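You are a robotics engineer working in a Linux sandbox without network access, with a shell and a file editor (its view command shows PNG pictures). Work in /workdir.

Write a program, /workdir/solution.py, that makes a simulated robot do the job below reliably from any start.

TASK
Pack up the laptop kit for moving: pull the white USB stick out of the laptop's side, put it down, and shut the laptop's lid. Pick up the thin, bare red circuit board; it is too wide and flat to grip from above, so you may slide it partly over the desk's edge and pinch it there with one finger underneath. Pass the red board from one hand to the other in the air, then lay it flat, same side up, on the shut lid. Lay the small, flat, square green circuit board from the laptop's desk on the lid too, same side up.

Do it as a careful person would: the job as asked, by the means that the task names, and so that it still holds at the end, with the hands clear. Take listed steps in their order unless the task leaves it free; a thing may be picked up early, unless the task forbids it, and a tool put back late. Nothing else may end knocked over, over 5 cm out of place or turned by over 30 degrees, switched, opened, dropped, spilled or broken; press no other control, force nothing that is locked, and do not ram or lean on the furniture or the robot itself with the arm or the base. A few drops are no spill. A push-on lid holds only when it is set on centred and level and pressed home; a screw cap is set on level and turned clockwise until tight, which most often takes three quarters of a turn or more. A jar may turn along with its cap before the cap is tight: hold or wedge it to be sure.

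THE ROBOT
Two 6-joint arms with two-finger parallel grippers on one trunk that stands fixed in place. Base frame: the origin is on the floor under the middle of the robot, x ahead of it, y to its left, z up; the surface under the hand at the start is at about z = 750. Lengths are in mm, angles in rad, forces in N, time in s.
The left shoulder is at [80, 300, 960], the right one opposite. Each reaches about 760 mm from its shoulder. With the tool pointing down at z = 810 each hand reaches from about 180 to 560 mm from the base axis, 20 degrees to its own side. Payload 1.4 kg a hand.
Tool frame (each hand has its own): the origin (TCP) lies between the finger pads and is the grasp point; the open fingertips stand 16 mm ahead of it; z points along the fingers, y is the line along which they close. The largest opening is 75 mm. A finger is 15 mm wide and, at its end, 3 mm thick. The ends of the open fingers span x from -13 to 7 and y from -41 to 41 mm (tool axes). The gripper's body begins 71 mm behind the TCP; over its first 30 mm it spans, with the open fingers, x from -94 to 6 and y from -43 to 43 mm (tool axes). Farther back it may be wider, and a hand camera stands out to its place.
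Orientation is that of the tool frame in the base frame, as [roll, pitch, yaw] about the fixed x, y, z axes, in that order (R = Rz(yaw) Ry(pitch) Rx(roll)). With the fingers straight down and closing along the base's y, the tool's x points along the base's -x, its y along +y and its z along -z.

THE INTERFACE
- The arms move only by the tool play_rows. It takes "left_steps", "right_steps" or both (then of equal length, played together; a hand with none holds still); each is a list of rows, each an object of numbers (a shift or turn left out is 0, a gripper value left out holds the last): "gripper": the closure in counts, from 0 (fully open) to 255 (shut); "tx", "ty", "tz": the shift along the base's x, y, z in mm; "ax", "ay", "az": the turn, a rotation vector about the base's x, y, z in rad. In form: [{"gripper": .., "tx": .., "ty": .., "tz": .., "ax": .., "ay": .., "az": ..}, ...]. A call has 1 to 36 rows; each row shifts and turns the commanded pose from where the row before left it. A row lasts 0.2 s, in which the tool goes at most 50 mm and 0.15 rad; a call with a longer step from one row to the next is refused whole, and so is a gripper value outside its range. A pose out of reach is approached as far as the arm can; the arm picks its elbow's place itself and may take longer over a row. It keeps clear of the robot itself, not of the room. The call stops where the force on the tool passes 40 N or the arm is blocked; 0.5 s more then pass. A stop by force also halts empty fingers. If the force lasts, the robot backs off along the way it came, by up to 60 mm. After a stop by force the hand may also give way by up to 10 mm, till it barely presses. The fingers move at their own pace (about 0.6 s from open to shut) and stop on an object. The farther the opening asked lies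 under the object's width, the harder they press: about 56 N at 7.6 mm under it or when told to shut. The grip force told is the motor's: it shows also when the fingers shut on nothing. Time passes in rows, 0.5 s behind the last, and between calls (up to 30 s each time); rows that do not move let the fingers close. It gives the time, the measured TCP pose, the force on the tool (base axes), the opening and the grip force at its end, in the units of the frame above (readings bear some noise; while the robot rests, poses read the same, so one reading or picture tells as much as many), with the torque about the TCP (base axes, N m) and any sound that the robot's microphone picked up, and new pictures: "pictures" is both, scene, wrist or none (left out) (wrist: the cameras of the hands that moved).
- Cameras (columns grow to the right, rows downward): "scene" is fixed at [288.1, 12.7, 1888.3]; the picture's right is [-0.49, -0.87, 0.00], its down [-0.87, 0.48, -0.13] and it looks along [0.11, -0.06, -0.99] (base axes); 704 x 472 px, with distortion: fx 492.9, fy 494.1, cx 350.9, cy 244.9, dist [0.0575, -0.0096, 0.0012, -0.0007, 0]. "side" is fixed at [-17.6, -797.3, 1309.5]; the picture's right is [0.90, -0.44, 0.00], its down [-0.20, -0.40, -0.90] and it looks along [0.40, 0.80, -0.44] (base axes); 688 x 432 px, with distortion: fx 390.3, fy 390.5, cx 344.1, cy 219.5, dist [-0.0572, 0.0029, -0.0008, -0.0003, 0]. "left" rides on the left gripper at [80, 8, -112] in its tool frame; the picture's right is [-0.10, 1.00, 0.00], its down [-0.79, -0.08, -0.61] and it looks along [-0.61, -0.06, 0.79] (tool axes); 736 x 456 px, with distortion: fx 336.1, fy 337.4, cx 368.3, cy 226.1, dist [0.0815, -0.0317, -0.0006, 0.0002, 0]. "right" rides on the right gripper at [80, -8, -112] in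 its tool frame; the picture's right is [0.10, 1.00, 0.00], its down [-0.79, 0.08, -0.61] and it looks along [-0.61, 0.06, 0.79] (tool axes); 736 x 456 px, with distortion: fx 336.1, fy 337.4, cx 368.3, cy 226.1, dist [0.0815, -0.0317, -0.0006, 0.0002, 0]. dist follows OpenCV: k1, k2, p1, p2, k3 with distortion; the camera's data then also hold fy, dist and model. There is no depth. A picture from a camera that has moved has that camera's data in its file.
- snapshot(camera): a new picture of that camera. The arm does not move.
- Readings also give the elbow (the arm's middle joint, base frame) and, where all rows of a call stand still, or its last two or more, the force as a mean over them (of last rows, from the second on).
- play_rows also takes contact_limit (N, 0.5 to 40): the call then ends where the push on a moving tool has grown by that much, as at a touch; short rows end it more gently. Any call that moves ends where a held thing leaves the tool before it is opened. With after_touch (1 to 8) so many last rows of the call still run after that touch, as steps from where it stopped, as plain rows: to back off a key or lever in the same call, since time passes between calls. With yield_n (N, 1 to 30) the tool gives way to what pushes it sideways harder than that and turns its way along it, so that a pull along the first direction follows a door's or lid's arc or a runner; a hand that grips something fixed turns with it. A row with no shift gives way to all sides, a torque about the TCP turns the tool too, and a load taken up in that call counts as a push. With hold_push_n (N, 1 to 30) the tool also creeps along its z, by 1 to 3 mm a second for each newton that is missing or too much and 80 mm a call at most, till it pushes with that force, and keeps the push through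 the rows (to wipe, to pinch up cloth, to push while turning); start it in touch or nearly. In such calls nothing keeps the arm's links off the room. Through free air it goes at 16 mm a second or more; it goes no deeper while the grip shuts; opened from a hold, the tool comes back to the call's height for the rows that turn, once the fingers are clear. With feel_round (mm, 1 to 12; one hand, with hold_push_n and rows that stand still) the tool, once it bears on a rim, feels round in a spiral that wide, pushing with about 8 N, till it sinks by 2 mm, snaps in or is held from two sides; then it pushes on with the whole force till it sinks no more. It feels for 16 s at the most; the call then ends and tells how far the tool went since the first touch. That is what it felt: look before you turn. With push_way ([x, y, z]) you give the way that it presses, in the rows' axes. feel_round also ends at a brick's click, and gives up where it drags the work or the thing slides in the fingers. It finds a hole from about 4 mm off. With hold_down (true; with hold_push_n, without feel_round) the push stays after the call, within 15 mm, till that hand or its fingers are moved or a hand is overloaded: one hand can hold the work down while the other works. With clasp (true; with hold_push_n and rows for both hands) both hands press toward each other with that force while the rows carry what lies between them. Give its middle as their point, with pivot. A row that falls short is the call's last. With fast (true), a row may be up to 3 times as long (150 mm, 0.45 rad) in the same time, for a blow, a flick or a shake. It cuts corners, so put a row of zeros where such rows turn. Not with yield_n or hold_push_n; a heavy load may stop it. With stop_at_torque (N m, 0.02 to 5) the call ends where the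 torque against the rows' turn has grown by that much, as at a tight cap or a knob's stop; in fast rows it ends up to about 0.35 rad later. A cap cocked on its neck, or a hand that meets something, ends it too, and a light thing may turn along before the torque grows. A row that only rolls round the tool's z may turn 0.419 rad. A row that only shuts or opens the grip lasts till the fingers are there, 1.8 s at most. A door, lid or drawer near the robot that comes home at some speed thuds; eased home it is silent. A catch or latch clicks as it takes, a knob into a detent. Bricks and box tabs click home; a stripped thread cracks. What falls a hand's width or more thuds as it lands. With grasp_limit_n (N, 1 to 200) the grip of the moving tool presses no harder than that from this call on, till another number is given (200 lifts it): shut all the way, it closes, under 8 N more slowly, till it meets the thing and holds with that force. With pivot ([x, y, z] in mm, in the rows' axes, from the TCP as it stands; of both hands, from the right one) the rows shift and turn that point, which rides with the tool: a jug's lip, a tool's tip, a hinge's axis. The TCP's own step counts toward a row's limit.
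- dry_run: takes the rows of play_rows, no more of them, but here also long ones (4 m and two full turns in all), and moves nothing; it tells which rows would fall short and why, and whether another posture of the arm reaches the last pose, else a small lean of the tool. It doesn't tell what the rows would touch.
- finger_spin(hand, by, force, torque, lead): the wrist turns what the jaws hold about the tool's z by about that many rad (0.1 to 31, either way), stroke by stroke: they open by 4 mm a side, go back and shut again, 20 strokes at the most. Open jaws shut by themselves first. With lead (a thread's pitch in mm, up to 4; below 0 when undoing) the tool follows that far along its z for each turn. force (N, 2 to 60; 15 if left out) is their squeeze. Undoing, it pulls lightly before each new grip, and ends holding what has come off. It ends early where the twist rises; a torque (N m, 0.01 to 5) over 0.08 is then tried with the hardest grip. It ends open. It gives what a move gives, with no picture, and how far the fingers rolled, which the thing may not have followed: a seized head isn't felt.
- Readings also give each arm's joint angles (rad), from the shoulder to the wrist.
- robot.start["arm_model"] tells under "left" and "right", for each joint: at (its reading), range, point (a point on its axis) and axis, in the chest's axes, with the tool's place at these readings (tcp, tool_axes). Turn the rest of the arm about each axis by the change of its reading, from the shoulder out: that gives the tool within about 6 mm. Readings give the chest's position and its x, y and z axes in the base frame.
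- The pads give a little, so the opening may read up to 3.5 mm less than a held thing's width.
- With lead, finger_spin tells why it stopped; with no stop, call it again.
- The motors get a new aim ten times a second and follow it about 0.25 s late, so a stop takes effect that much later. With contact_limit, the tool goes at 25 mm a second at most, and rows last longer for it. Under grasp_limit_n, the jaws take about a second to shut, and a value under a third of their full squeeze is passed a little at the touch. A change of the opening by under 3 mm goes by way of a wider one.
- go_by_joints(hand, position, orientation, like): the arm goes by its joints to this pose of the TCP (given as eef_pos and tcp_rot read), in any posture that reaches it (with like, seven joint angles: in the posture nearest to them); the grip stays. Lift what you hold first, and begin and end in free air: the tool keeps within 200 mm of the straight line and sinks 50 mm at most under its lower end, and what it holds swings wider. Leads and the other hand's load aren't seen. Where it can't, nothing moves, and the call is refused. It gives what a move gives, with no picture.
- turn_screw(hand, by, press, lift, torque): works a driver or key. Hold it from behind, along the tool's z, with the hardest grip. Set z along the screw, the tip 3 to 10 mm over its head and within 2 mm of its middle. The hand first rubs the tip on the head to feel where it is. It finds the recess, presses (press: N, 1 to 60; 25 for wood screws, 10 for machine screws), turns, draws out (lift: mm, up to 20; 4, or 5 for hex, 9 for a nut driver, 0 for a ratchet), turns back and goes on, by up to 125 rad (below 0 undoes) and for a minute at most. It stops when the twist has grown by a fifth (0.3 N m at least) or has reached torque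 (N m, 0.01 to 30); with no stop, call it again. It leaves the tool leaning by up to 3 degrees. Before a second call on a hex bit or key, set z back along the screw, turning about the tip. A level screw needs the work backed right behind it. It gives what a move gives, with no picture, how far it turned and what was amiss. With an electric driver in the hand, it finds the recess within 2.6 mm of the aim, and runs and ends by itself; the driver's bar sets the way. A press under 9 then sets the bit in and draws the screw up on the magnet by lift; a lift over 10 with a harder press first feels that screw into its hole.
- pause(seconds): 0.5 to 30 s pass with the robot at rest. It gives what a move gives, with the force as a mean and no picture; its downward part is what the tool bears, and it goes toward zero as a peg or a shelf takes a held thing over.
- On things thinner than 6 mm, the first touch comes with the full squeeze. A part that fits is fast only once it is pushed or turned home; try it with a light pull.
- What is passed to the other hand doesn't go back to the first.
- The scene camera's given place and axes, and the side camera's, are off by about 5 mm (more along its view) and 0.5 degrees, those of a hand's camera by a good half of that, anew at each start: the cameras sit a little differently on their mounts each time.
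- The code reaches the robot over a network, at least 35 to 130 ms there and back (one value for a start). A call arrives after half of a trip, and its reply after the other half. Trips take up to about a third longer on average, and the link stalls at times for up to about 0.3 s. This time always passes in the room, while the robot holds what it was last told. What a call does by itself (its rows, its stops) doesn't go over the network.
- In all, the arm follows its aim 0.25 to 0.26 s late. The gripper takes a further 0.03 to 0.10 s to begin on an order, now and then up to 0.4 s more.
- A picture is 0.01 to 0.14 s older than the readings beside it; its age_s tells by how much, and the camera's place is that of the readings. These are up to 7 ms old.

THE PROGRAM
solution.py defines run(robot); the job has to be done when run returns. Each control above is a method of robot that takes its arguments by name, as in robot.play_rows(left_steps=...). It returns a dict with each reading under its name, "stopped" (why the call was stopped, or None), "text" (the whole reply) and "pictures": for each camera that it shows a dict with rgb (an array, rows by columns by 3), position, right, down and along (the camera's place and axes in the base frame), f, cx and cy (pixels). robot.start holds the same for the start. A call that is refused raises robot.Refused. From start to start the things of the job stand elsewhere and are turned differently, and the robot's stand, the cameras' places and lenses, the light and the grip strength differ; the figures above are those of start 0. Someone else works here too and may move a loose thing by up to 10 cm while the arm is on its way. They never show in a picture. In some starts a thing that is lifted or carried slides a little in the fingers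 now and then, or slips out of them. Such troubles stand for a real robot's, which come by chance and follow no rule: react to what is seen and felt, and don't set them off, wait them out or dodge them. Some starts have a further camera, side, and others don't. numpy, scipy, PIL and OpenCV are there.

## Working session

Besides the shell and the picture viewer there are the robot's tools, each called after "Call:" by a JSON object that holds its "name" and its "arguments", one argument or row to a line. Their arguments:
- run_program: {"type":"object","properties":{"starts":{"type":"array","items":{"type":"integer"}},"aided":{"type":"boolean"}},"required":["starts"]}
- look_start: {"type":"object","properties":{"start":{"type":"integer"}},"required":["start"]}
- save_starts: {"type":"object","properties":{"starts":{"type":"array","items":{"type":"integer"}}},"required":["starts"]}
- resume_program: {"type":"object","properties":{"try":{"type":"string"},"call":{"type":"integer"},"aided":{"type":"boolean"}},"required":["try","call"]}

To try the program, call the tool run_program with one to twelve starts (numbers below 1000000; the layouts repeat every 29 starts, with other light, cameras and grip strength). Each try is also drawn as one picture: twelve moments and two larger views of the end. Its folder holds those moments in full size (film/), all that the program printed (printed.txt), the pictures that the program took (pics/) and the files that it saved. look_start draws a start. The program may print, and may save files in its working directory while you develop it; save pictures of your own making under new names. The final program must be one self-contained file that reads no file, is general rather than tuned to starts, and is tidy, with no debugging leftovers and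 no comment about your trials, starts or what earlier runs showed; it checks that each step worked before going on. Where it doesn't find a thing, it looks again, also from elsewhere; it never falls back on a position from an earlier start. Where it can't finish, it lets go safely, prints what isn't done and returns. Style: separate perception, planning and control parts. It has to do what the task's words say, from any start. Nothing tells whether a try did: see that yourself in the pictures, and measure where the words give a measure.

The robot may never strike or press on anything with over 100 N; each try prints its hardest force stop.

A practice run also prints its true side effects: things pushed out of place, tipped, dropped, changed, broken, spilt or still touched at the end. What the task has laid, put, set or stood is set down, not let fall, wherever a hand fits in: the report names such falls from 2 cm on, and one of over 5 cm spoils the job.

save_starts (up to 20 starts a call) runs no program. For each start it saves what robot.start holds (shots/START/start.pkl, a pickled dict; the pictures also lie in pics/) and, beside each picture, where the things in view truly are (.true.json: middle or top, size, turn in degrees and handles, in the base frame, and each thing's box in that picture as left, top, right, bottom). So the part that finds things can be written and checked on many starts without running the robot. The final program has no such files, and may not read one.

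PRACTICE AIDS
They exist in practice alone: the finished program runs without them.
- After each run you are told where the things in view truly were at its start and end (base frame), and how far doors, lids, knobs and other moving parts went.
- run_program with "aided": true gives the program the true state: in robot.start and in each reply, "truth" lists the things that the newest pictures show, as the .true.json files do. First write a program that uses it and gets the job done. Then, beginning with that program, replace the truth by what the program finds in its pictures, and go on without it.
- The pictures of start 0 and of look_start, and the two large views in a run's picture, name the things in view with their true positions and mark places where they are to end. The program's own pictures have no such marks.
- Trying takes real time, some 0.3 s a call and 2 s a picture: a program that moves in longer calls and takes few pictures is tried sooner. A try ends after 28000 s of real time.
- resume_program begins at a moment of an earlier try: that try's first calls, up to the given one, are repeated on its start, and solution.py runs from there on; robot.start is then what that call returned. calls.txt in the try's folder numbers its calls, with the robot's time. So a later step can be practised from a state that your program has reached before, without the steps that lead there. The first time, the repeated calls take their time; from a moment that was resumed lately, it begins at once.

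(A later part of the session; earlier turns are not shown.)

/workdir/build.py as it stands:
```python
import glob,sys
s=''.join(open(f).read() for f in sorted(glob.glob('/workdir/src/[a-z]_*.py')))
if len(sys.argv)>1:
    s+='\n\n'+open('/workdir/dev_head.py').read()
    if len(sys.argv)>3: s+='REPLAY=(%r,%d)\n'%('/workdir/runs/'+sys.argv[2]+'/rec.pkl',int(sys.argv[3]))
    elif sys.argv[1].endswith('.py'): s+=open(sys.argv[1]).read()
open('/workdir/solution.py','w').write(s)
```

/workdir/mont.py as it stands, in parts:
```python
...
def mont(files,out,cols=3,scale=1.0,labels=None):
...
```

```bash
cd /workdir && ls runs/033_start2013/pics | grep png | tr '\n' ' '; ls runs/033_start2013/film; cat mont.py; cat src/e_grips.py
```

```text
000_left.png 000_right.png 000_scene.png 000_side.png 001_scene.png 005_left.png 008_left.png 011_left.png 013_left.png 016_left.png 019_left.png 022_left.png 028_right.png 031_right.png 033_right.png 036_right.png 039_right.png 042_right.png 045_right.png 050_left.png 072_left.png 085_scene.png 088_right.png 090_right.png 093_right.png 096_right.png 111_right.png 115_right.png 135_right.png 154_right.png 156_right.png 158_right.png 171_right.png 173_right.png 175_right.png 178_right.png 191_right.png 194_right.png 212_right.png 224_left.png 239_left.png 244_right.png 246_right.png 248_right.png 251_right.png 262_right.png 264_scene.png 265_scene.png 00_0s.png
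01_18s.png
02_46s.png
03_71s.png
04_98s.png
05_125s.png
06_150s.png
07_195s.png
08_250s.png
09_310s.png
10_388s.png
11_425s.png
import cv2,sys,numpy as np
def mont(files,out,cols=3,scale=1.0,labels=None):
    ims=[cv2.imread(f) if isinstance(f,str) else f for f in files]
    h=max(i.shape[0] for i in ims); w=max(i.shape[1] for i in ims)
    rows=(len(ims)+cols-1)//cols
    M=np.zeros((rows*h,cols*w,3),np.uint8)
    for k,i in enumerate(ims):
        i=i.copy()
        lab=labels[k] if labels else (files[k][-28:] if isinstance(files[k],str) else str(k))
        cv2.putText(i,lab,(5,18),0,0.6,(0,255,255),2)
        M[k//cols*h:k//cols*h+i.shape[0],k%cols*w:k%cols*w+i.shape[1]]=i
    if scale!=1: M=cv2.resize(M,None,fx=scale,fy=scale,interpolation=cv2.INTER_AREA)
    cv2.imwrite(out,M)
if __name__=='__main__':
    mont(sys.argv[4:],sys.argv[1],int(sys.argv[2]),float(sys.argv[3]))


# ======================================================================
# Planning: the desk, and where the hands go on it
# ======================================================================

OVERHANG = 36.0
PINCH_GAP, GIVING_GAP = 40.0, 30.0
HANDOVER_DEPTH = 9.0
# The taking hand's leans, for each way round that it may hold the board.
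HANDOVER_LEANS = {0: (0.25, 0.0), 2: (0.0, -0.2)}
# The giving hand's heading, dip and roll.
HANDOVER_ATTITUDES = np.radians([(105, 25, -12), (110, 33, -12), (100, 25, -24), (100, 33, -24),
                                 (110, 42, -20), (88, 33, -34)])
CARRY_ROOM = 14.0
AWAY = np.array([1.0, -0.3, 0.0])


class Desk:
    """What is known of the desk and the things on it."""

    def __init__(self, keyboard):
        self.keyboard = keyboard
        self.lid_angles = [LID_STOP]
        self.edge = None
        self.boards = {}
        self.clutter = []
        self.bare_points, self.bare_room = np.zeros((0, 3)), np.zeros(0)

    def height(self):
        return self.keyboard[2, 3] - DECK_HEIGHT

    def at_port(self, out):
        """The frame of a stick's body in the middle of the laptop's left side, drawn out this far."""
        return self.keyboard @ flat_pose((DECK_FRONT + DECK_BACK) / 2, LAPTOP_WIDTH / 2 + 5 + STICK[0] / 2 + out,
                                         -PORT_DEPTH, np.pi / 2)

    def drawn_out(self, stick):
        return place(inverse(self.at_port(0)), stick[:3, 3])[0]

    def lid_frame(self, angle):
        return self.keyboard @ pose(HINGE, turn(angle * Y))

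    def lid_box(self, angle):
        return Box((-LID_LENGTH, -LAPTOP_WIDTH / 2, 0), (5, LAPTOP_WIDTH / 2, LID_THICKNESS),
                   self.lid_frame(angle))

    def on_lid(self, x=0.0, y=0.0):
        """The frame of a board that lies on the shut lid, this far from its middle."""
        return self.lid_frame(0) @ pose((x - LID_LENGTH / 2, y, LID_THICKNESS + BOARD_THICKNESS))

    def on_desk(self, x, y):
        return flat_pose(x, y, self.height() + BOARD_THICKNESS, 0)

    def inside_lid(self, points):
        """How far points are from the shut lid's rim, seen from above; below 0 outside."""
        local = place(inverse(self.on_lid()), points)[..., :2]
        return ((LID_LENGTH / 2, LAPTOP_WIDTH / 2) - abs(local)).min(-1)

    def inside_edge(self, points):
        return place(inverse(self.edge), points)[..., 0]

    def support_under(self, points):
        return np.where(self.inside_lid(points) > 0, self.on_lid()[2, 3] - BOARD_THICKNESS, self.height())

    def is_laid(self, colour):
        """Whether a board lies on the lid with all its corners."""
        return self.inside_lid(place(self.boards[colour], corners(BOARD_SIZES[colour]))).min() > 5

    def is_hemmed_in(self, colour):
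        """Whether a board beside the laptop is too near to something for a finger to fit in."""
        board = self.boards[colour]
        room = clearance(board_balls(colour, board), self.around(colour, board))
        return self.inside_lid(board[:3, 3]) < 0 and room < 26

    def overhanging(self, y):
        """The frame of the red board when it sticks out over the desk's edge."""
        along = (y - self.edge[1, 3]) / self.edge[1, 1]
        return self.edge @ pose((BOARD_SIZES["red"][0] / 2 - OVERHANG, along, BOARD_THICKNESS))

    def top(self):
        edge = flat_pose(190, 0, self.height(), 0) if self.edge is None else self.edge
        return Box((0, -1500, -100), (1500, 1500, 0), edge)

    def laptop(self):
        base = Box((DECK_FRONT, -LAPTOP_WIDTH / 2, -DECK_HEIGHT), (DECK_BACK, LAPTOP_WIDTH / 2, 0), self.keyboard)
        return [base] + [self.lid_box(angle) for angle in self.lid_angles]

    def board_boxes(self, but=None):
        return [board_box(colour, frame) for colour, frame in self.boards.items() if colour != but]

    def tall_things(self):
        return [CROSSBAR, POST] + self.clutter

    def rising_above(self, board):
        """What is higher than a board that lies in this frame."""
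        return self.tall_things() + (self.laptop() if self.inside_lid(board[:3, 3]) < 0 else [])

    def around(self, colour, board):
        """What a hand must keep clear of while it holds a board that lies in this frame."""
        return self.rising_above(board) + self.board_boxes(colour)

    def below(self, colour):
        """What a board must be carried over."""
        return [self.top()] + self.laptop() + self.clutter + self.board_boxes(colour)

    def everything(self):
        return [CROSSBAR, POST] + self.below(None)

    def map_things(self, points, bare, covered):
        """Keep the bare places of a grid, and take wide unknown things to be as high as a mouse."""
        step = points[1, 0, 0] - points[0, 0, 0]
        on_desk = self.inside_edge(points) > 0
        known = np.min([box.distance(points) - 45 for box in self.laptop()]
                       + [box.distance(points) - 12 for box in self.board_boxes()], 0) < 0
        room = step * cv2.distanceTransform(np.pad(bare & on_desk, 1).astype(np.uint8), cv2.DIST_L2, 5)[1:-1, 1:-1]
        self.bare_points, self.bare_room = points[room > 0], room[room > 0]
        wide = cv2.morphologyEx((covered & on_desk & ~known).astype(np.uint8), cv2.MORPH_OPEN,
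                                np.ones((int(20 / step),) * 2))
        count, labels = cv2.connectedComponents(wide)
        self.clutter = [Box(points[labels == k].min(0), points[labels == k].max(0) + 42 * Z)
                        for k in range(1, count)]


def stick_grip(stick):
    """The tool over the stick's outer end, with its camera toward the laptop."""
    return stick @ pose((13, 0, FINGERTIP[2] - STICK_THICKNESS - 2.5), DOWN)


def lid_hook(desk, angle, radius):
    """The left tool's pose whose shut fingers reach round the lid's side and lie against its back."""
    lid, box, fingers = desk.lid_frame(angle), desk.lid_box(angle), finger_balls(0)
    dip = np.interp(angle, np.radians([30, 100]), np.radians([75, 5]))
    axes = desk.keyboard[:3, :3] @ turn(np.radians(41) * Z) @ turn((dip - np.pi / 2) * X) @ DOWN
    tool = pose(place(lid, (-radius, LAPTOP_WIDTH / 2 - 32, 90)), axes)
    for _ in range(20):
        tool = shifted(tool, -clearance(moved_balls(tool, fingers), [box]) * lid[:3, 2])
    return tool


def plan_lid(body, desk):
    """The poses that bring the fingers from beside the open lid to behind it, and those that shut it."""
    def poses(radius):
        arc = [lid_hook(desk, angle, radius) for angle in np.linspace(LID_STOP, 0, 23)]
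        behind = shifted(arc[0], 12 * desk.lid_frame(LID_STOP)[:3, 2])
        return [behind @ pose(-95 * Z), behind] + arc

    best = best_of([poses(radius) for radius in (185, 170, 155)],
                   lambda path: comfort(body, path, desk.tall_things(), enough=12), "shut the lid")
    return best[:2], best[2:]


def aligned(board, like):
    """A board's frame, or the same turned by half a turn, whichever is nearer to another frame."""
    return board if board[:3, 0] @ like[:3, 0] > 0 else board @ flat_pose(0, 0, 0, np.pi)


class EdgeGrip:
    """A way to hold a board from above, with a finger at each of two opposite edges."""

    def __init__(self, colour, quarters=0, lean=0.0, along=0.0, depth=BOARD_THICKNESS + 0.5, push=AWAY):
        """The tips reach this deep below the top face, this far along the edges from their middle."""
        self.push = push
        self.width, self.depth, self.quarters = BOARD_SIZES[colour][1 - quarters % 2], depth, quarters
        self.opening = min(self.width + 20, FULL_GAP)
        height = FINGERTIP[2] - depth + 7 * abs(np.sin(lean))
        upright = flat_pose(along, 0, height, quarters * np.pi / 2) @ pose(axes=DOWN)
        self.on_board = pivoted(upright, FINGERTIP[2] * Z, lean * Y)

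    def tool(self, board):
        return board @ self.on_board

    def approach(self, board):
        """The poses that bring the open fingers round the board.

        Where it is nearly as wide as their opening, the hand leans: one finger comes down well
        beside the board and slides up against it, and as the hand then straightens, the other
        finger has all the spare room to itself. The first finger is the one that faces along push.
        """
        grip, spare, up = self.tool(board), (self.opening - self.width) / 2, (self.depth + 9) * board[:3, 2]
        if spare > 6:
            return [shifted(grip, up), grip]
        side = -1 if grip[:3, 1] @ self.push > 0 else 1
        tip, lean = (0, side * self.opening / 2, FINGERTIP[2]), side * (self.depth + 7) / self.opening * X

        def at(outside, lean):
            return pivoted(grip @ pose(side * (outside - spare) * Y), tip, lean)

        return [shifted(at(8, lean), up), shifted(at(8, lean), Z), shifted(at(-4, lean), Z), at(-5, 0 * lean)]


def plan_pick(body, desk, colour):
    """The edge grip with most room for a board where it lies."""
    board, sizes = desk.boards[colour], BOARD_SIZES[colour]

    def score(grip):
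        poses = grip.approach(board) + [shifted(grip.tool(board), 38 * Z)]
        return comfort(body.opened(grip.opening), poses, desk.around(colour, board), enough=15)

    options = [EdgeGrip(colour, quarters, lean) for lean in (0.0, 0.2, -0.2, 0.4) for quarters in (0, 2, 1, 3)
               if sizes[1 - quarters % 2] < FULL_GAP]
    return best_of(options, score, f"take the {colour} board")


def plan_lay(body, desk, colour, in_hand, start, places):
    """The frame, at one of these places, in which the hand can best lay the board that it holds."""
    def score(board):
        tool = board @ inverse(in_hand)
        room = min(comfort(body, [tool, tool @ pose(-40 * Z)], desk.around(colour, board), enough=20),
                   clearance(board_balls(colour, board), desk.board_boxes(colour)))
        if room > 0:
            room = min(room, 5 + comfort(body, between(start, tool, 5), [CROSSBAR, POST]))
        return room - abs(wrap(yaw_of(tool) - np.pi))

    options = [spot @ flat_pose(0, 0, 0, yaw) for spot in places for yaw in np.arange(8) * np.pi / 4]
    return best_of(options, score, f"lay the {colour} board")


def raised_clear(hand, tool, boxes):
    """A pose raised until the hand's balls pass over the boxes."""
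    while clearance(moved_balls(tool, hand), boxes) < CARRY_ROOM:
        tool = shifted(tool, 2 * Z)
    return tool


def low_line(hand, start, end, boxes):
    """Poses that carry a hand's balls from one pose to another, no higher than the boxes need."""
    length = np.linalg.norm(difference(start, end)[:2])
    tools = between(start, end, int(length / 12) + 4)
    parts = np.linspace(0, 1, len(tools))
    lowest = min(start[2, 3], end[2, 3])
    heights = [raised_clear(hand, shifted(tool, (lowest - tool[2, 3]) * Z), boxes)[2, 3] for tool in tools]
    heights = (np.array(heights) - 0.7 * length * abs(parts - parts[:, None])).max(1)
    return [shifted(tool, (height - tool[2, 3]) * Z) for tool, height in zip(tools, heights)] + [end]


def slide_line(start, end):
    """A board's frames on its way over the desk; it turns in the middle part of the way."""
    change = difference(start, end)
    return [nudged(start, change * np.repeat([part, ramp(part, 0.1, 0.9)], 3)) for part in np.linspace(0, 1, 11)]


def level_tool(position, heading, dip):
    """The right tool pointing along a heading and a little downward, one finger above the other."""
    return pose(position, turn((heading - np.pi / 2) * Z) @ turn(-(dip + np.pi / 2) * X))


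class Pinch:
    """The poses for pinching the overhanging board from its right side."""

    def __init__(self, desk, board, heading, dip):
        self.board, self.dip = aligned(board, desk.edge), dip
        rim = place(inverse(desk.edge) @ self.board, (-30, -BOARD_SIZES["red"][1] / 2, -BOARD_THICKNESS / 2))
        point = place(desk.edge, (-20, rim[1] + 10, rim[2]))
        self.before = level_tool(point - 30 * desk.edge[:3, 1], heading, dip + 0.26)
        self.around = level_tool(point, heading, dip)
        self.lifted = shifted(self.around, 32 * Z)
        self.over_desk = shifted(self.around, 48 * Z + 70 * desk.edge[:3, 0])
        self.in_hand = inverse(level_tool(point, heading, 0)) @ self.board

    def room(self, body, desk):
        poses = [self.before, self.around, self.lifted, self.over_desk]
        body = body.opened(PINCH_GAP)
        return min(comfort(body, poses, desk.tall_things()), 15 + comfort(body, poses[:2], [desk.top()]))


def plan_pinch(body, desk, boards):
    """The flattest pinch with enough room, for any of these places of the board."""
    options = [Pinch(desk, board, heading, dip) for board in boards
               for dip in np.radians([16, 20, 24, 28, 33]) for heading in np.radians([90, 82, 74])]
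    return best_of(options, lambda pinch: pinch.room(body, desk) - 12 * pinch.dip, "pinch the red board")


class Slide:
    """A way to bring the red board from where it lies to its place over the desk's edge."""

    def __init__(self, grip, start, goal):
        self.grip = grip
        self.boards = slide_line(start, goal)
        self.turning = abs(difference(start, goal)[5])
        self.tools = [self.grip.tool(board) for board in self.boards]

    def swept(self):
        """The balls of the board and the fingers' ends along the way."""
        tips = finger_balls(FULL_GAP + 12)
        tips = tips[tips[:, 2] > -15]
        return np.vstack([board_balls("red", board) for board in self.boards]
                         + [moved_balls(tool, tips) for tool in self.tools])


def plan_slide(body, desk, goal):
    """Which way round to take the red board so that the hand can bring it to its goal."""
    board = desk.boards["red"]

    def score(slide):
        poses = slide.grip.approach(slide.boards[0]) + slide.tools
        room = comfort(body.opened(FULL_GAP), poses, desk.rising_above(board), enough=18)
        return room * (1 - 0.05 * slide.turning)

    options = [Slide(EdgeGrip("red", lean=lean, push=push), board @ flat_pose(0, 0, 0, yaw), goal)
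               for lean in (0.2, 0.0) for push in (AWAY, -AWAY) for yaw in (0, np.pi)]
    return best_of(options, score, "slide the red board")


def free_spot(desk, keep_off):
    """A bare place for the green board, near to where it lies and away from some balls."""
    points = desk.bare_points
    if len(points):
        room = np.minimum(desk.bare_room, cdist(points[:, :2], keep_off[:, :2]).min(1) - 15)
        stretch = np.linalg.norm(points[:, :2] - (60, -300), axis=1)
        score = (np.minimum(room, 52) - 0.04 * np.linalg.norm(points - desk.boards["green"][:3, 3], axis=1)
                 - np.maximum(abs(stretch - 350) - 90, 0))
        if room[score.argmax()] > 38:
            return desk.on_desk(*points[score.argmax(), :2])
    raise Trouble("there is no bare place on the desk")


def plan_pull(body, desk, colour):
    """The poses between which the shut fingertips draw a board from where it lies to a bare place."""
    start, size = desk.boards[colour][:3, 3], BOARD_SIZES[colour]
    spots = desk.bare_points[desk.bare_room > np.hypot(*size) / 2 - 5]
    options = []
    for spot in spots[np.argsort(np.linalg.norm(spots - start, axis=1))][:480:24]:
        way = (spot - start) * [1, 1, 0]
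        for yaw in (0, 0.8, -0.8, 1.6, -1.6):
            end = desk.on_desk(*spot[:2]) @ flat_pose(0, 0, FINGERTIP[2], yaw) @ pose(axes=DOWN)
            options.append((shifted(end, -way), end))

    def score(line):
        room = comfort(body.opened(0), between(*line, 6), desk.tall_things() + desk.laptop(), enough=15)
        return room / (np.linalg.norm(difference(*line)) + 100)

    return best_of(options, score, f"pull the {colour} board clear")


def plan_taking(taker, desk, board, giver_balls, giver_tool, ways_round=(0, 2)):
    """The taking hand's best grip on the red board, beside the giving fingers, and its room."""
    along = np.clip(place(inverse(board), giver_tool[:3, 3])[0] + 38, -20, 30)
    taker, best = taker.opened(FULL_GAP), (None, 0.0)
    for quarters, lean in [(quarters, lean) for quarters in ways_round for lean in HANDOVER_LEANS[quarters]]:
        grip = EdgeGrip("red", quarters, lean, along, HANDOVER_DEPTH)
        poses = [grip.tool(board) @ pose(-50 * Z)] + grip.approach(board)[1::2]
        room = comfort(taker, poses, [CROSSBAR, POST] + desk.below("red"), giver_balls, enough=18, least=best[1])
        if room > best[1]:
            best = (grip, room)
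    return best


def plan_handover(giver, taker, desk, start, in_hand, tried):
    """The giving tool's pose, low over the desk, in which the other hand can take the board.

    The board slopes toward the other arm, which could not reach so far with its hand upright.
    Places that were tried in vain are left out.
    """
    opened, options = giver.opened(GIVING_GAP), []
    hand = np.vstack([opened.hand(), giver.load])
    for inside, y, (heading, dip, roll) in itertools.product((70, 95, 125), (-275, -245, -215), HANDOVER_ATTITUDES):
        tool = level_tool((0, 0, 0), heading, dip) @ flat_pose(0, 0, 0, roll)
        middle = place(desk.edge, (inside, y - desk.edge[1, 3], 30))
        tool = raised_clear(hand, shifted(tool, middle - (tool @ in_hand)[:3, 3]), desk.below("red"))
        if all(np.linalg.norm(difference(tool, earlier)[:2]) > 15 for earlier in tried):
            options.append(tool)

    def score(tool):
        board = tool @ in_hand
        room = min(comfort(opened, [tool, tool @ pose(-50 * Z)], [CROSSBAR, POST], enough=30) - 12,
                   1.5 * comfort(giver, between(start, tool, 9)[1:], [CROSSBAR, POST]))
        if room > 0:
            balls = opened.balls(posture_for(giver.model, tool))
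            room = min(room, plan_taking(taker, desk, board, balls, tool)[1])
        return room * board[2, 2] / (board[2, 3] - desk.height() + 40)

    return best_of(options, score, "pass the board")
```

```bash
cd /workdir && cat src/d_plan.py
```

```text
# ======================================================================
# Planning: clearances and routes
# ======================================================================

STRAIGHTEST_ELBOW = 0.7


class Box:
    def __init__(self, low, high, frame=np.eye(4)):
        low, high = np.array(low, float), np.array(high, float)
        self.to_box, self.half = inverse(frame @ pose((low + high) / 2)), (high - low) / 2

    def distance(self, points):
        out = abs(place(self.to_box, points)) - self.half
        return np.linalg.norm(np.maximum(out, 0), axis=-1) + np.minimum(out.max(-1), 0)


CROSSBAR = Box((-110, -436, 785), (166, 436, 861))
POST = Box((-110, -50, 850), (-10, 50, 1900))


def ball_row(start, end, radius, spacing=20):
    """Balls (x, y, z, radius) along a line."""
    start, end = np.array(start, float), np.array(end, float)
    points = np.linspace(start, end, int(np.linalg.norm(end - start) / spacing) + 2)
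    return np.c_[points, np.full(len(points), radius)]


def finger_balls(gap):
    """Both wedge-shaped fingers, in the tool's frame."""
    rows = []
    for sign in (-1, 1):
        for z, reach, thick in ((13, -8, 3), (2, -18, 7), (-12, -33, 11), (-26, -50, 15),
                                (-40, -68, 19), (-54, -88, 24), (-64, -90, 24)):
            for y in (gap / 2 + 1.5, gap / 2 + thick - 1.5):
                rows.append(ball_row((5.5, sign * y, z), (reach, sign * y, z), 1.5))
    return np.vstack(rows)


def palm_balls(side):
    """The gripper's body and its camera, in the tool's frame."""
    camera = np.array([85, 8 * SIDE_SIGN[side], -118])
    return np.vstack([ball_row((-8, y, -85), (-80, y, -85), 15) for y in (-29, 0, 29)]
                     + [ball_row((-44, 0, -110), (-44, 0, -175), 32), ball_row((0, 0, -115), camera, 13),
                        ball_row(camera - 7 * Y, camera + 7 * Y, 17)])


def board_balls(colour, frame):
    """A board's rim."""
    points = place(frame, corners(BOARD_SIZES[colour]) - BOARD_THICKNESS / 2 * Z)
    return np.vstack([ball_row(a, b, BOARD_THICKNESS / 2) for a, b in zip(points, np.roll(points, 1, 0))])


def board_box(colour, frame):
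    half = corners(BOARD_SIZES[colour])[0]
    return Box(-half - BOARD_THICKNESS * Z, half + BOARD_THICKNESS * Z, frame)


def moved_balls(frame, balls):
    return np.c_[place(frame, balls[:, :3]), balls[:, 3]]


class Body:
    """An arm with its hand and what that holds, as balls."""

    def __init__(self, model, side):
        self.model, self.palm, p = model, palm_balls(side), model.points
        self.link_balls = {1: ball_row((p[1] + p[2]) / 2, p[2], 42, 40),
                           2: ball_row(p[2] + (30, 0, 52), p[3], 36, 40),
                           3: np.vstack([ball_row(p[3], p[4], 34), ball_row(p[4], p[4] + 45 * X, 30)])}
        self.load = np.zeros((0, 4))
        self.set_gap(FULL_GAP)

    def set_gap(self, gap):
        self.fingers = finger_balls(gap)

    def opened(self, gap):
        """The same arm, empty, with another opening of its fingers."""
        body = copy.copy(self)
        body.load = np.zeros((0, 4))
        body.set_gap(gap)
        return body

    def hand(self):
        """The hand and its load, in the tool's frame."""
        return np.vstack([self.palm, self.fingers, self.load])

    def balls(self, joints):
        links = self.model.links(joints)
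        parts = [moved_balls(links[k], balls) for k, balls in self.link_balls.items()]
        parts.append(moved_balls(links[-1] @ self.model.home_tool, self.hand()))
        return np.vstack(parts) + np.r_[self.model.shift, 0]

    def room(self, joints, boxes, others=None):
        """The arm's clearance. The robot also shuns its own frame by its readings, errors and all."""
        as_read = moved_balls(self.model.read_pose(joints - self.model.errors[:6]), self.hand())
        return min(clearance(self.balls(joints), boxes, others), 4 * (clearance(as_read, [CROSSBAR]) - 3))


def clearance(balls, boxes, others=None):
    """The least distance from some balls to boxes and to other balls."""
    least = min([(box.distance(balls[:, :3]) - balls[:, 3]).min() for box in boxes], default=np.inf)
    if others is not None:
        least = min(least, (cdist(balls[:, :3], others[:, :3]) - balls[:, 3:] - others[:, 3]).min())
    return least


def joint_room(model, joints):
    """How far a posture is from the joints' ends and from a stretched elbow."""
    both = np.array([joints, joints - model.errors[:6]])
    return min((both - model.limits[0]).min(), (model.limits[1] - both).min(),
               0.4 * (joints[2] - STRAIGHTEST_ELBOW))


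def posture_for(model, target):
    """The joint angles for a pose of the tool, or None."""
    toward = target[:3, 3] - 170 * target[:3, 2] - 44 * target[:3, 0] - model.points[0]
    seed = np.r_[np.arctan2(toward[1], toward[0]) * model.axes[0, 2], model.home[1:]]
    seed[5] += difference(model.tool(seed), target)[3:] @ model.hinges(model.links(seed))[1][5]
    return model.solve(target, np.clip(seed, *model.limits))


def comfort(body, tools, boxes, others=None, enough=25.0, least=-np.inf):
    """The least room that an arm has along some poses, with its joints' room counted as mm too.

    The reckoning stops as soon as the room is known to be no more than least.
    """
    model, room, joints = body.model, enough, None
    for tool in tools:
        if room <= least:
            break
        joints = posture_for(model, tool) if joints is None else model.solve(tool, joints)
        if joints is None:
            return -np.inf
        room = min(room, 10 + 150 * joint_room(model, joints), body.room(joints, boxes, others))
    return room


def best_of(options, score, what):
    """The option with the highest score, the earliest of equals; that score must be above zero."""
    scores = [score(option) for option in options]
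    if not scores or max(scores) <= 0:
        raise Trouble(f"there is no room to {what}")
    return options[int(np.argmax(scores))]


def joint_line(start, end, step=0.05):
    return np.linspace(start, end, int(abs(end - start).max() / step) + 2)[1:]


def straight_line(model, joints, targets, step=8.0):
    """Postures that take the tool through poses along straight lines, or None."""
    path, here = [], model.tool(joints)
    for target in targets:
        change = difference(here, target)
        count = int(max(np.linalg.norm(change[:3]), 150 * np.linalg.norm(change[3:])) / step) + 1
        for k in range(1, count + 1):
            joints = model.solve(nudged(here, change * k / count), joints)
            if joints is None:
                return None
            path.append(joints)
        here = target
    return path


def find_route(body, start, goal, boxes, others, margin=25.0):
    """Postures from one to another that keep clear of everything, or None."""
    model = body.model

    def room(joints):
        return body.room(joints, boxes, others)

    ends = [(joints, model.tool(joints)[:3, 3], min(room(joints), margin) - 2) for joints in (start, goal)]

    def free(path):
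        for joints in path[::-1]:
            here = model.tool(joints)[:3, 3]
            if room(joints) < min([margin] + [least + 0.12 * np.linalg.norm(here - there)
                                              for _, there, least in ends]):
                return False
        return True

    def raised(joints):
        for shift in (0 * Z, 50 * Z, 110 * Z, 130 * Z - 50 * X, 190 * Z):
            path = straight_line(model, joints, [shifted(model.tool(joints), shift)], 15.0)
            if path is not None and free(path):
                yield path

    ups, downs = list(raised(start)), list(raised(goal))
    pairs = sorted(itertools.product(ups, downs), key=lambda pair: len(pair[0]) + len(pair[1]))
    for up, down in pairs:
        across = list(joint_line(up[-1], down[-1]))
        if free(across):
            return up + across + down[::-1] + [goal]
    random = np.random.default_rng(0)
    for attempt in range(150 if pairs else 0):
        up, down = pairs[attempt % len(pairs)]
        via = (up[-1] + down[-1]) / 2 + [0, -0.3, 0, 0, 0, 0] + random.normal(0, 0.15 + 0.003 * attempt, 6)
        if joint_room(model, via) > 0.05 and room(via) > margin:
            across = list(joint_line(up[-1], via)) + list(joint_line(via, down[-1]))
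            if free(across):
                return up + across + down[::-1] + [goal]
    return None
```

```bash
cd /workdir && P=runs/033_start2013/pics; python3 mont.py v/t2013.png 3 0.58 $P/096_right.png $P/115_right.png $P/135_right.png $P/154_right.png $P/156_right.png $P/171_right.png $P/173_right.png $P/178_right.png $P/191_right.png $P/194_right.png $P/212_right.png $P/224_left.png
```

```text
(no output)
```

View /workdir/v/t2013.png

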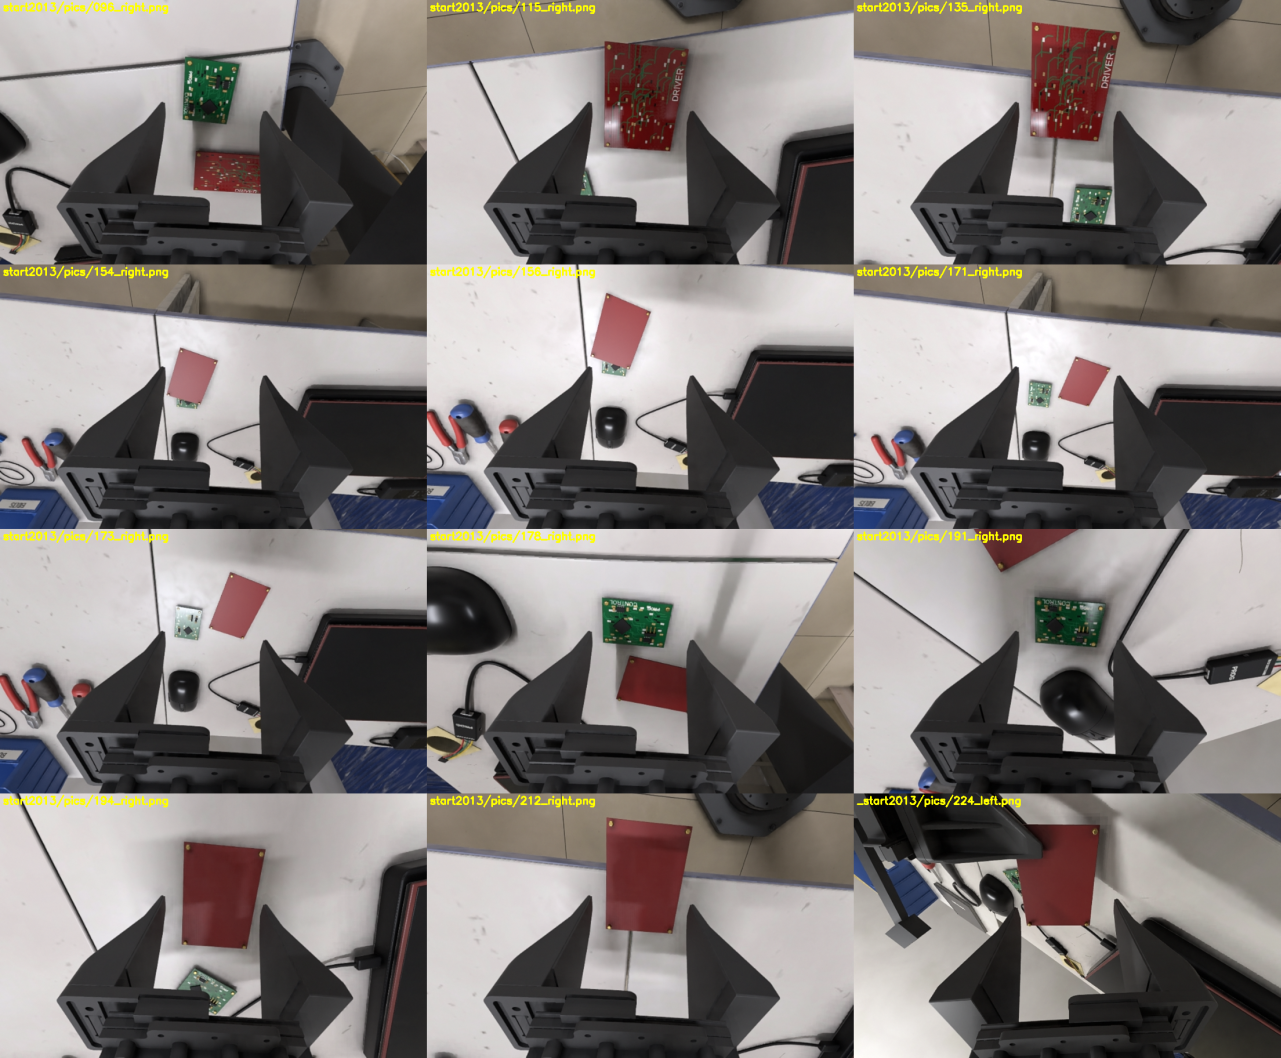

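```bash
cd /workdir && cat > t80.py <<'E'
import sys,glob,cv2,numpy as np
from mont import mont
ims,labs=[],[]
for d in sys.argv[2:]:
    fs=sorted(glob.glob(d+'/pics/*_left.png'))
    im=cv2.imread(fs[-1]); ims.append(im[0:300,190:560]); labs.append(d.split('start')[-1]+' '+fs[-1][-12:-9])
mont(ims,sys.argv[1],6,0.62,labs)
E
python3 t80.py v/ends.png runs/031_start* runs/033_start*; python3 build.py dev
```

```text
(no output)
```

View /workdir/v/ends.png

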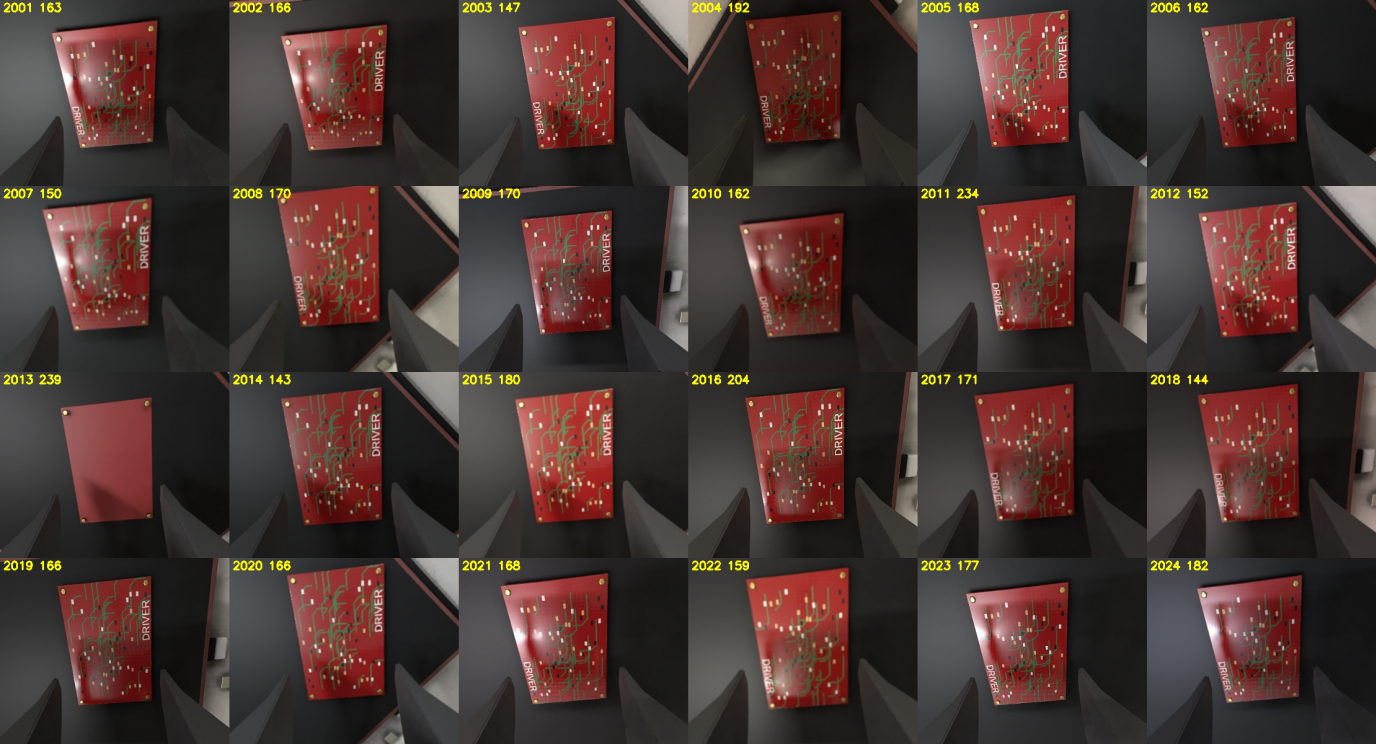

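Call:
{"name": "run_program", "arguments": {
  "starts": [2013,2016],
  "aided": true
}}

```text
start 2013: the program ran to its end; ended at 554 s after 304 calls; force stops 0; side effects: none; picture: runs/034_start2013/film.png
truly, at the start (base frame, mm): white usb stick middle [486.0, 249.0, 761.0], turned 3.0 degrees; laptop lid middle [661.0, 48.0, 890.0], turned to 109.0 degrees (shut 0.0, open 109.0); bare circuit board middle [316.0, -290.0, 753.0], turned 168.0 degrees; laptop middle [494.0, 27.0, 761.0], turned 3.0 degrees; control board middle [335.0, -402.0, 755.0], turned 76.0 degrees; mouse receiver middle [448.0, 228.0, 761.0], turned 3.0 degrees; phone lead middle [383.0, 391.0, 758.0]; programmer lead middle [540.0, -266.0, 753.0]; laptop charging plug middle [571.0, 234.0, 761.0], turned 3.0 degrees; upload key middle [574.0, 201.0, 773.0], slid to -0.0 (shut 0.0, open 1.0); phone lead plug middle [549.0, 475.0, 843.0], turned -28.0 degrees; mouse middle [590.0, -385.0, 769.0], turned 0.0 degrees; phone charger middle [549.0, 475.0, 806.0], turned -28.0 degrees; phone lead connector middle [625.0, 298.0, 753.0], turned -59.0 degrees; mouse wheel middle [621.0, -385.0, 773.0], turned to 0.0 degrees (shut 0.0, open 360.0); plain power strip middle [592.0, 451.0, 764.0], turned -28.0 degrees
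truly, at the end (base frame, mm): white usb stick middle [483.0, 288.0, 754.0], turned 4.0 degrees; laptop lid middle [495.0, 38.0, 779.0], turned to -0.0 degrees (shut 0.0, open 109.0); bare circuit board middle [469.0, 90.0, 785.0], turned -132.0 degrees; laptop middle [494.0, 27.0, 761.0], turned 3.0 degrees; control board middle [453.0, -64.0, 787.0], turned -42.0 degrees; phone lead middle [383.0, 391.0, 758.0]; mouse receiver middle [448.0, 228.0, 761.0], turned 3.0 degrees; programmer lead middle [540.0, -266.0, 753.0]; phone lead plug middle [549.0, 475.0, 843.0], turned -28.0 degrees; phone charger middle [549.0, 475.0, 806.0], turned -28.0 degrees; laptop charging plug middle [571.0, 234.0, 761.0], turned 3.0 degrees; mouse middle [590.0, -385.0, 769.0], turned 0.0 degrees; plain power strip middle [592.0, 451.0, 764.0], turned -28.0 degrees; mouse wheel middle [621.0, -385.0, 773.0], turned to 0.0 degrees (shut 0.0, open 360.0); phone lead connector middle [625.0, 298.0, 753.0], turned -59.0 degrees; chip programmer middle [635.0, -226.0, 756.0], turned -24.0 degrees
truly, parts that move: laptop lid turns from 0 (shut) to 109 (open) degrees: 109 at the start, -0 to 109.1 on the way, -0 at the end; upload key slides from 0 (shut) to 1 (open) mm: -0 at the start, -0 to -0 on the way, -0 at the end; mouse wheel turns from 0 (shut) to 360 (open) degrees: 0 at the start, 0 to 0 on the way, 0 at the end; laptop power key slides from 0 (shut) to 1 (open) mm: -0 at the start, -0 to -0 on the way, -0 at the end
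Trouble: the right hand cannot reach its place.
Trouble: the right hand cannot reach its place.
The right hand stays where it is: the right hand cannot reach its place.
Trouble: the red board is not where it should be.
Trouble: there is no room to lay the green board.
The laptop kit is packed.

start 2016: the program ran to its end; ended at 314 s after 161 calls; force stops 0; side effects: none; picture: runs/034_start2016/film.png
truly, at the start (base frame, mm): white usb stick middle [436.0, 249.0, 761.0], turned 3.0 degrees; laptop lid middle [611.0, 48.0, 890.0], turned to 109.0 degrees (shut 0.0, open 109.0); bare circuit board middle [292.0, -363.0, 753.0], turned 169.0 degrees; laptop middle [444.0, 27.0, 761.0], turned 3.0 degrees; control board middle [408.0, -404.0, 755.0], turned 84.0 degrees; mouse receiver middle [398.0, 228.0, 761.0], turned 3.0 degrees; programmer lead middle [490.0, -266.0, 753.0]; phone lead middle [333.0, 391.0, 758.0]; laptop charging plug middle [521.0, 234.0, 761.0], turned 3.0 degrees; upload key middle [524.0, 201.0, 773.0], slid to -0.0 (shut 0.0, open 1.0); mouse middle [540.0, -385.0, 769.0], turned 0.0 degrees; phone lead plug middle [499.0, 475.0, 843.0], turned -28.0 degrees; phone charger middle [499.0, 475.0, 806.0], turned -28.0 degrees; phone lead connector middle [575.0, 298.0, 753.0], turned -59.0 degrees; chip programmer middle [585.0, -226.0, 756.0], turned -24.0 degrees; plain power strip middle [542.0, 451.0, 764.0], turned -28.0 degrees
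truly, at the end (base frame, mm): white usb stick middle [433.0, 291.0, 754.0], turned 2.0 degrees; laptop lid middle [445.0, 38.0, 779.0], turned to -0.0 degrees (shut 0.0, open 109.0); bare circuit board middle [392.0, 132.0, 785.0], turned -177.0 degrees; laptop middle [444.0, 27.0, 761.0], turned 3.0 degrees; control board middle [401.0, -21.0, 787.0], turned 3.0 degrees; phone lead middle [333.0, 391.0, 758.0]; mouse receiver middle [398.0, 228.0, 761.0], turned 3.0 degrees; programmer lead middle [490.0, -266.0, 753.0]; phone lead plug middle [499.0, 475.0, 843.0], turned -28.0 degrees; phone charger middle [499.0, 475.0, 806.0], turned -28.0 degrees; laptop charging plug middle [521.0, 234.0, 761.0], turned 3.0 degrees; mouse middle [540.0, -385.0, 769.0], turned 0.0 degrees; mouse wheel middle [571.0, -385.0, 773.0], turned to 0.0 degrees (shut 0.0, open 360.0); plain power strip middle [542.0, 451.0, 764.0], turned -28.0 degrees; phone lead connector middle [575.0, 298.0, 753.0], turned -59.0 degrees; chip programmer middle [585.0, -226.0, 756.0], turned -24.0 degrees
truly, parts that move: laptop lid turns from 0 (shut) to 109 (open) degrees: 109 at the start, -0 to 109.1 on the way, -0 at the end; upload key slides from 0 (shut) to 1 (open) mm: -0 at the start, -0 to -0 on the way, -0 at the end; laptop power key slides from 0 (shut) to 1 (open) mm: -0 at the start, -0 to -0 on the way, -0 at the end; mouse wheel turns from 0 (shut) to 360 (open) degrees: 0 at the start, 0 to 0 on the way, 0 at the end
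Trouble: the red board has moved.
The laptop kit is packed.
```

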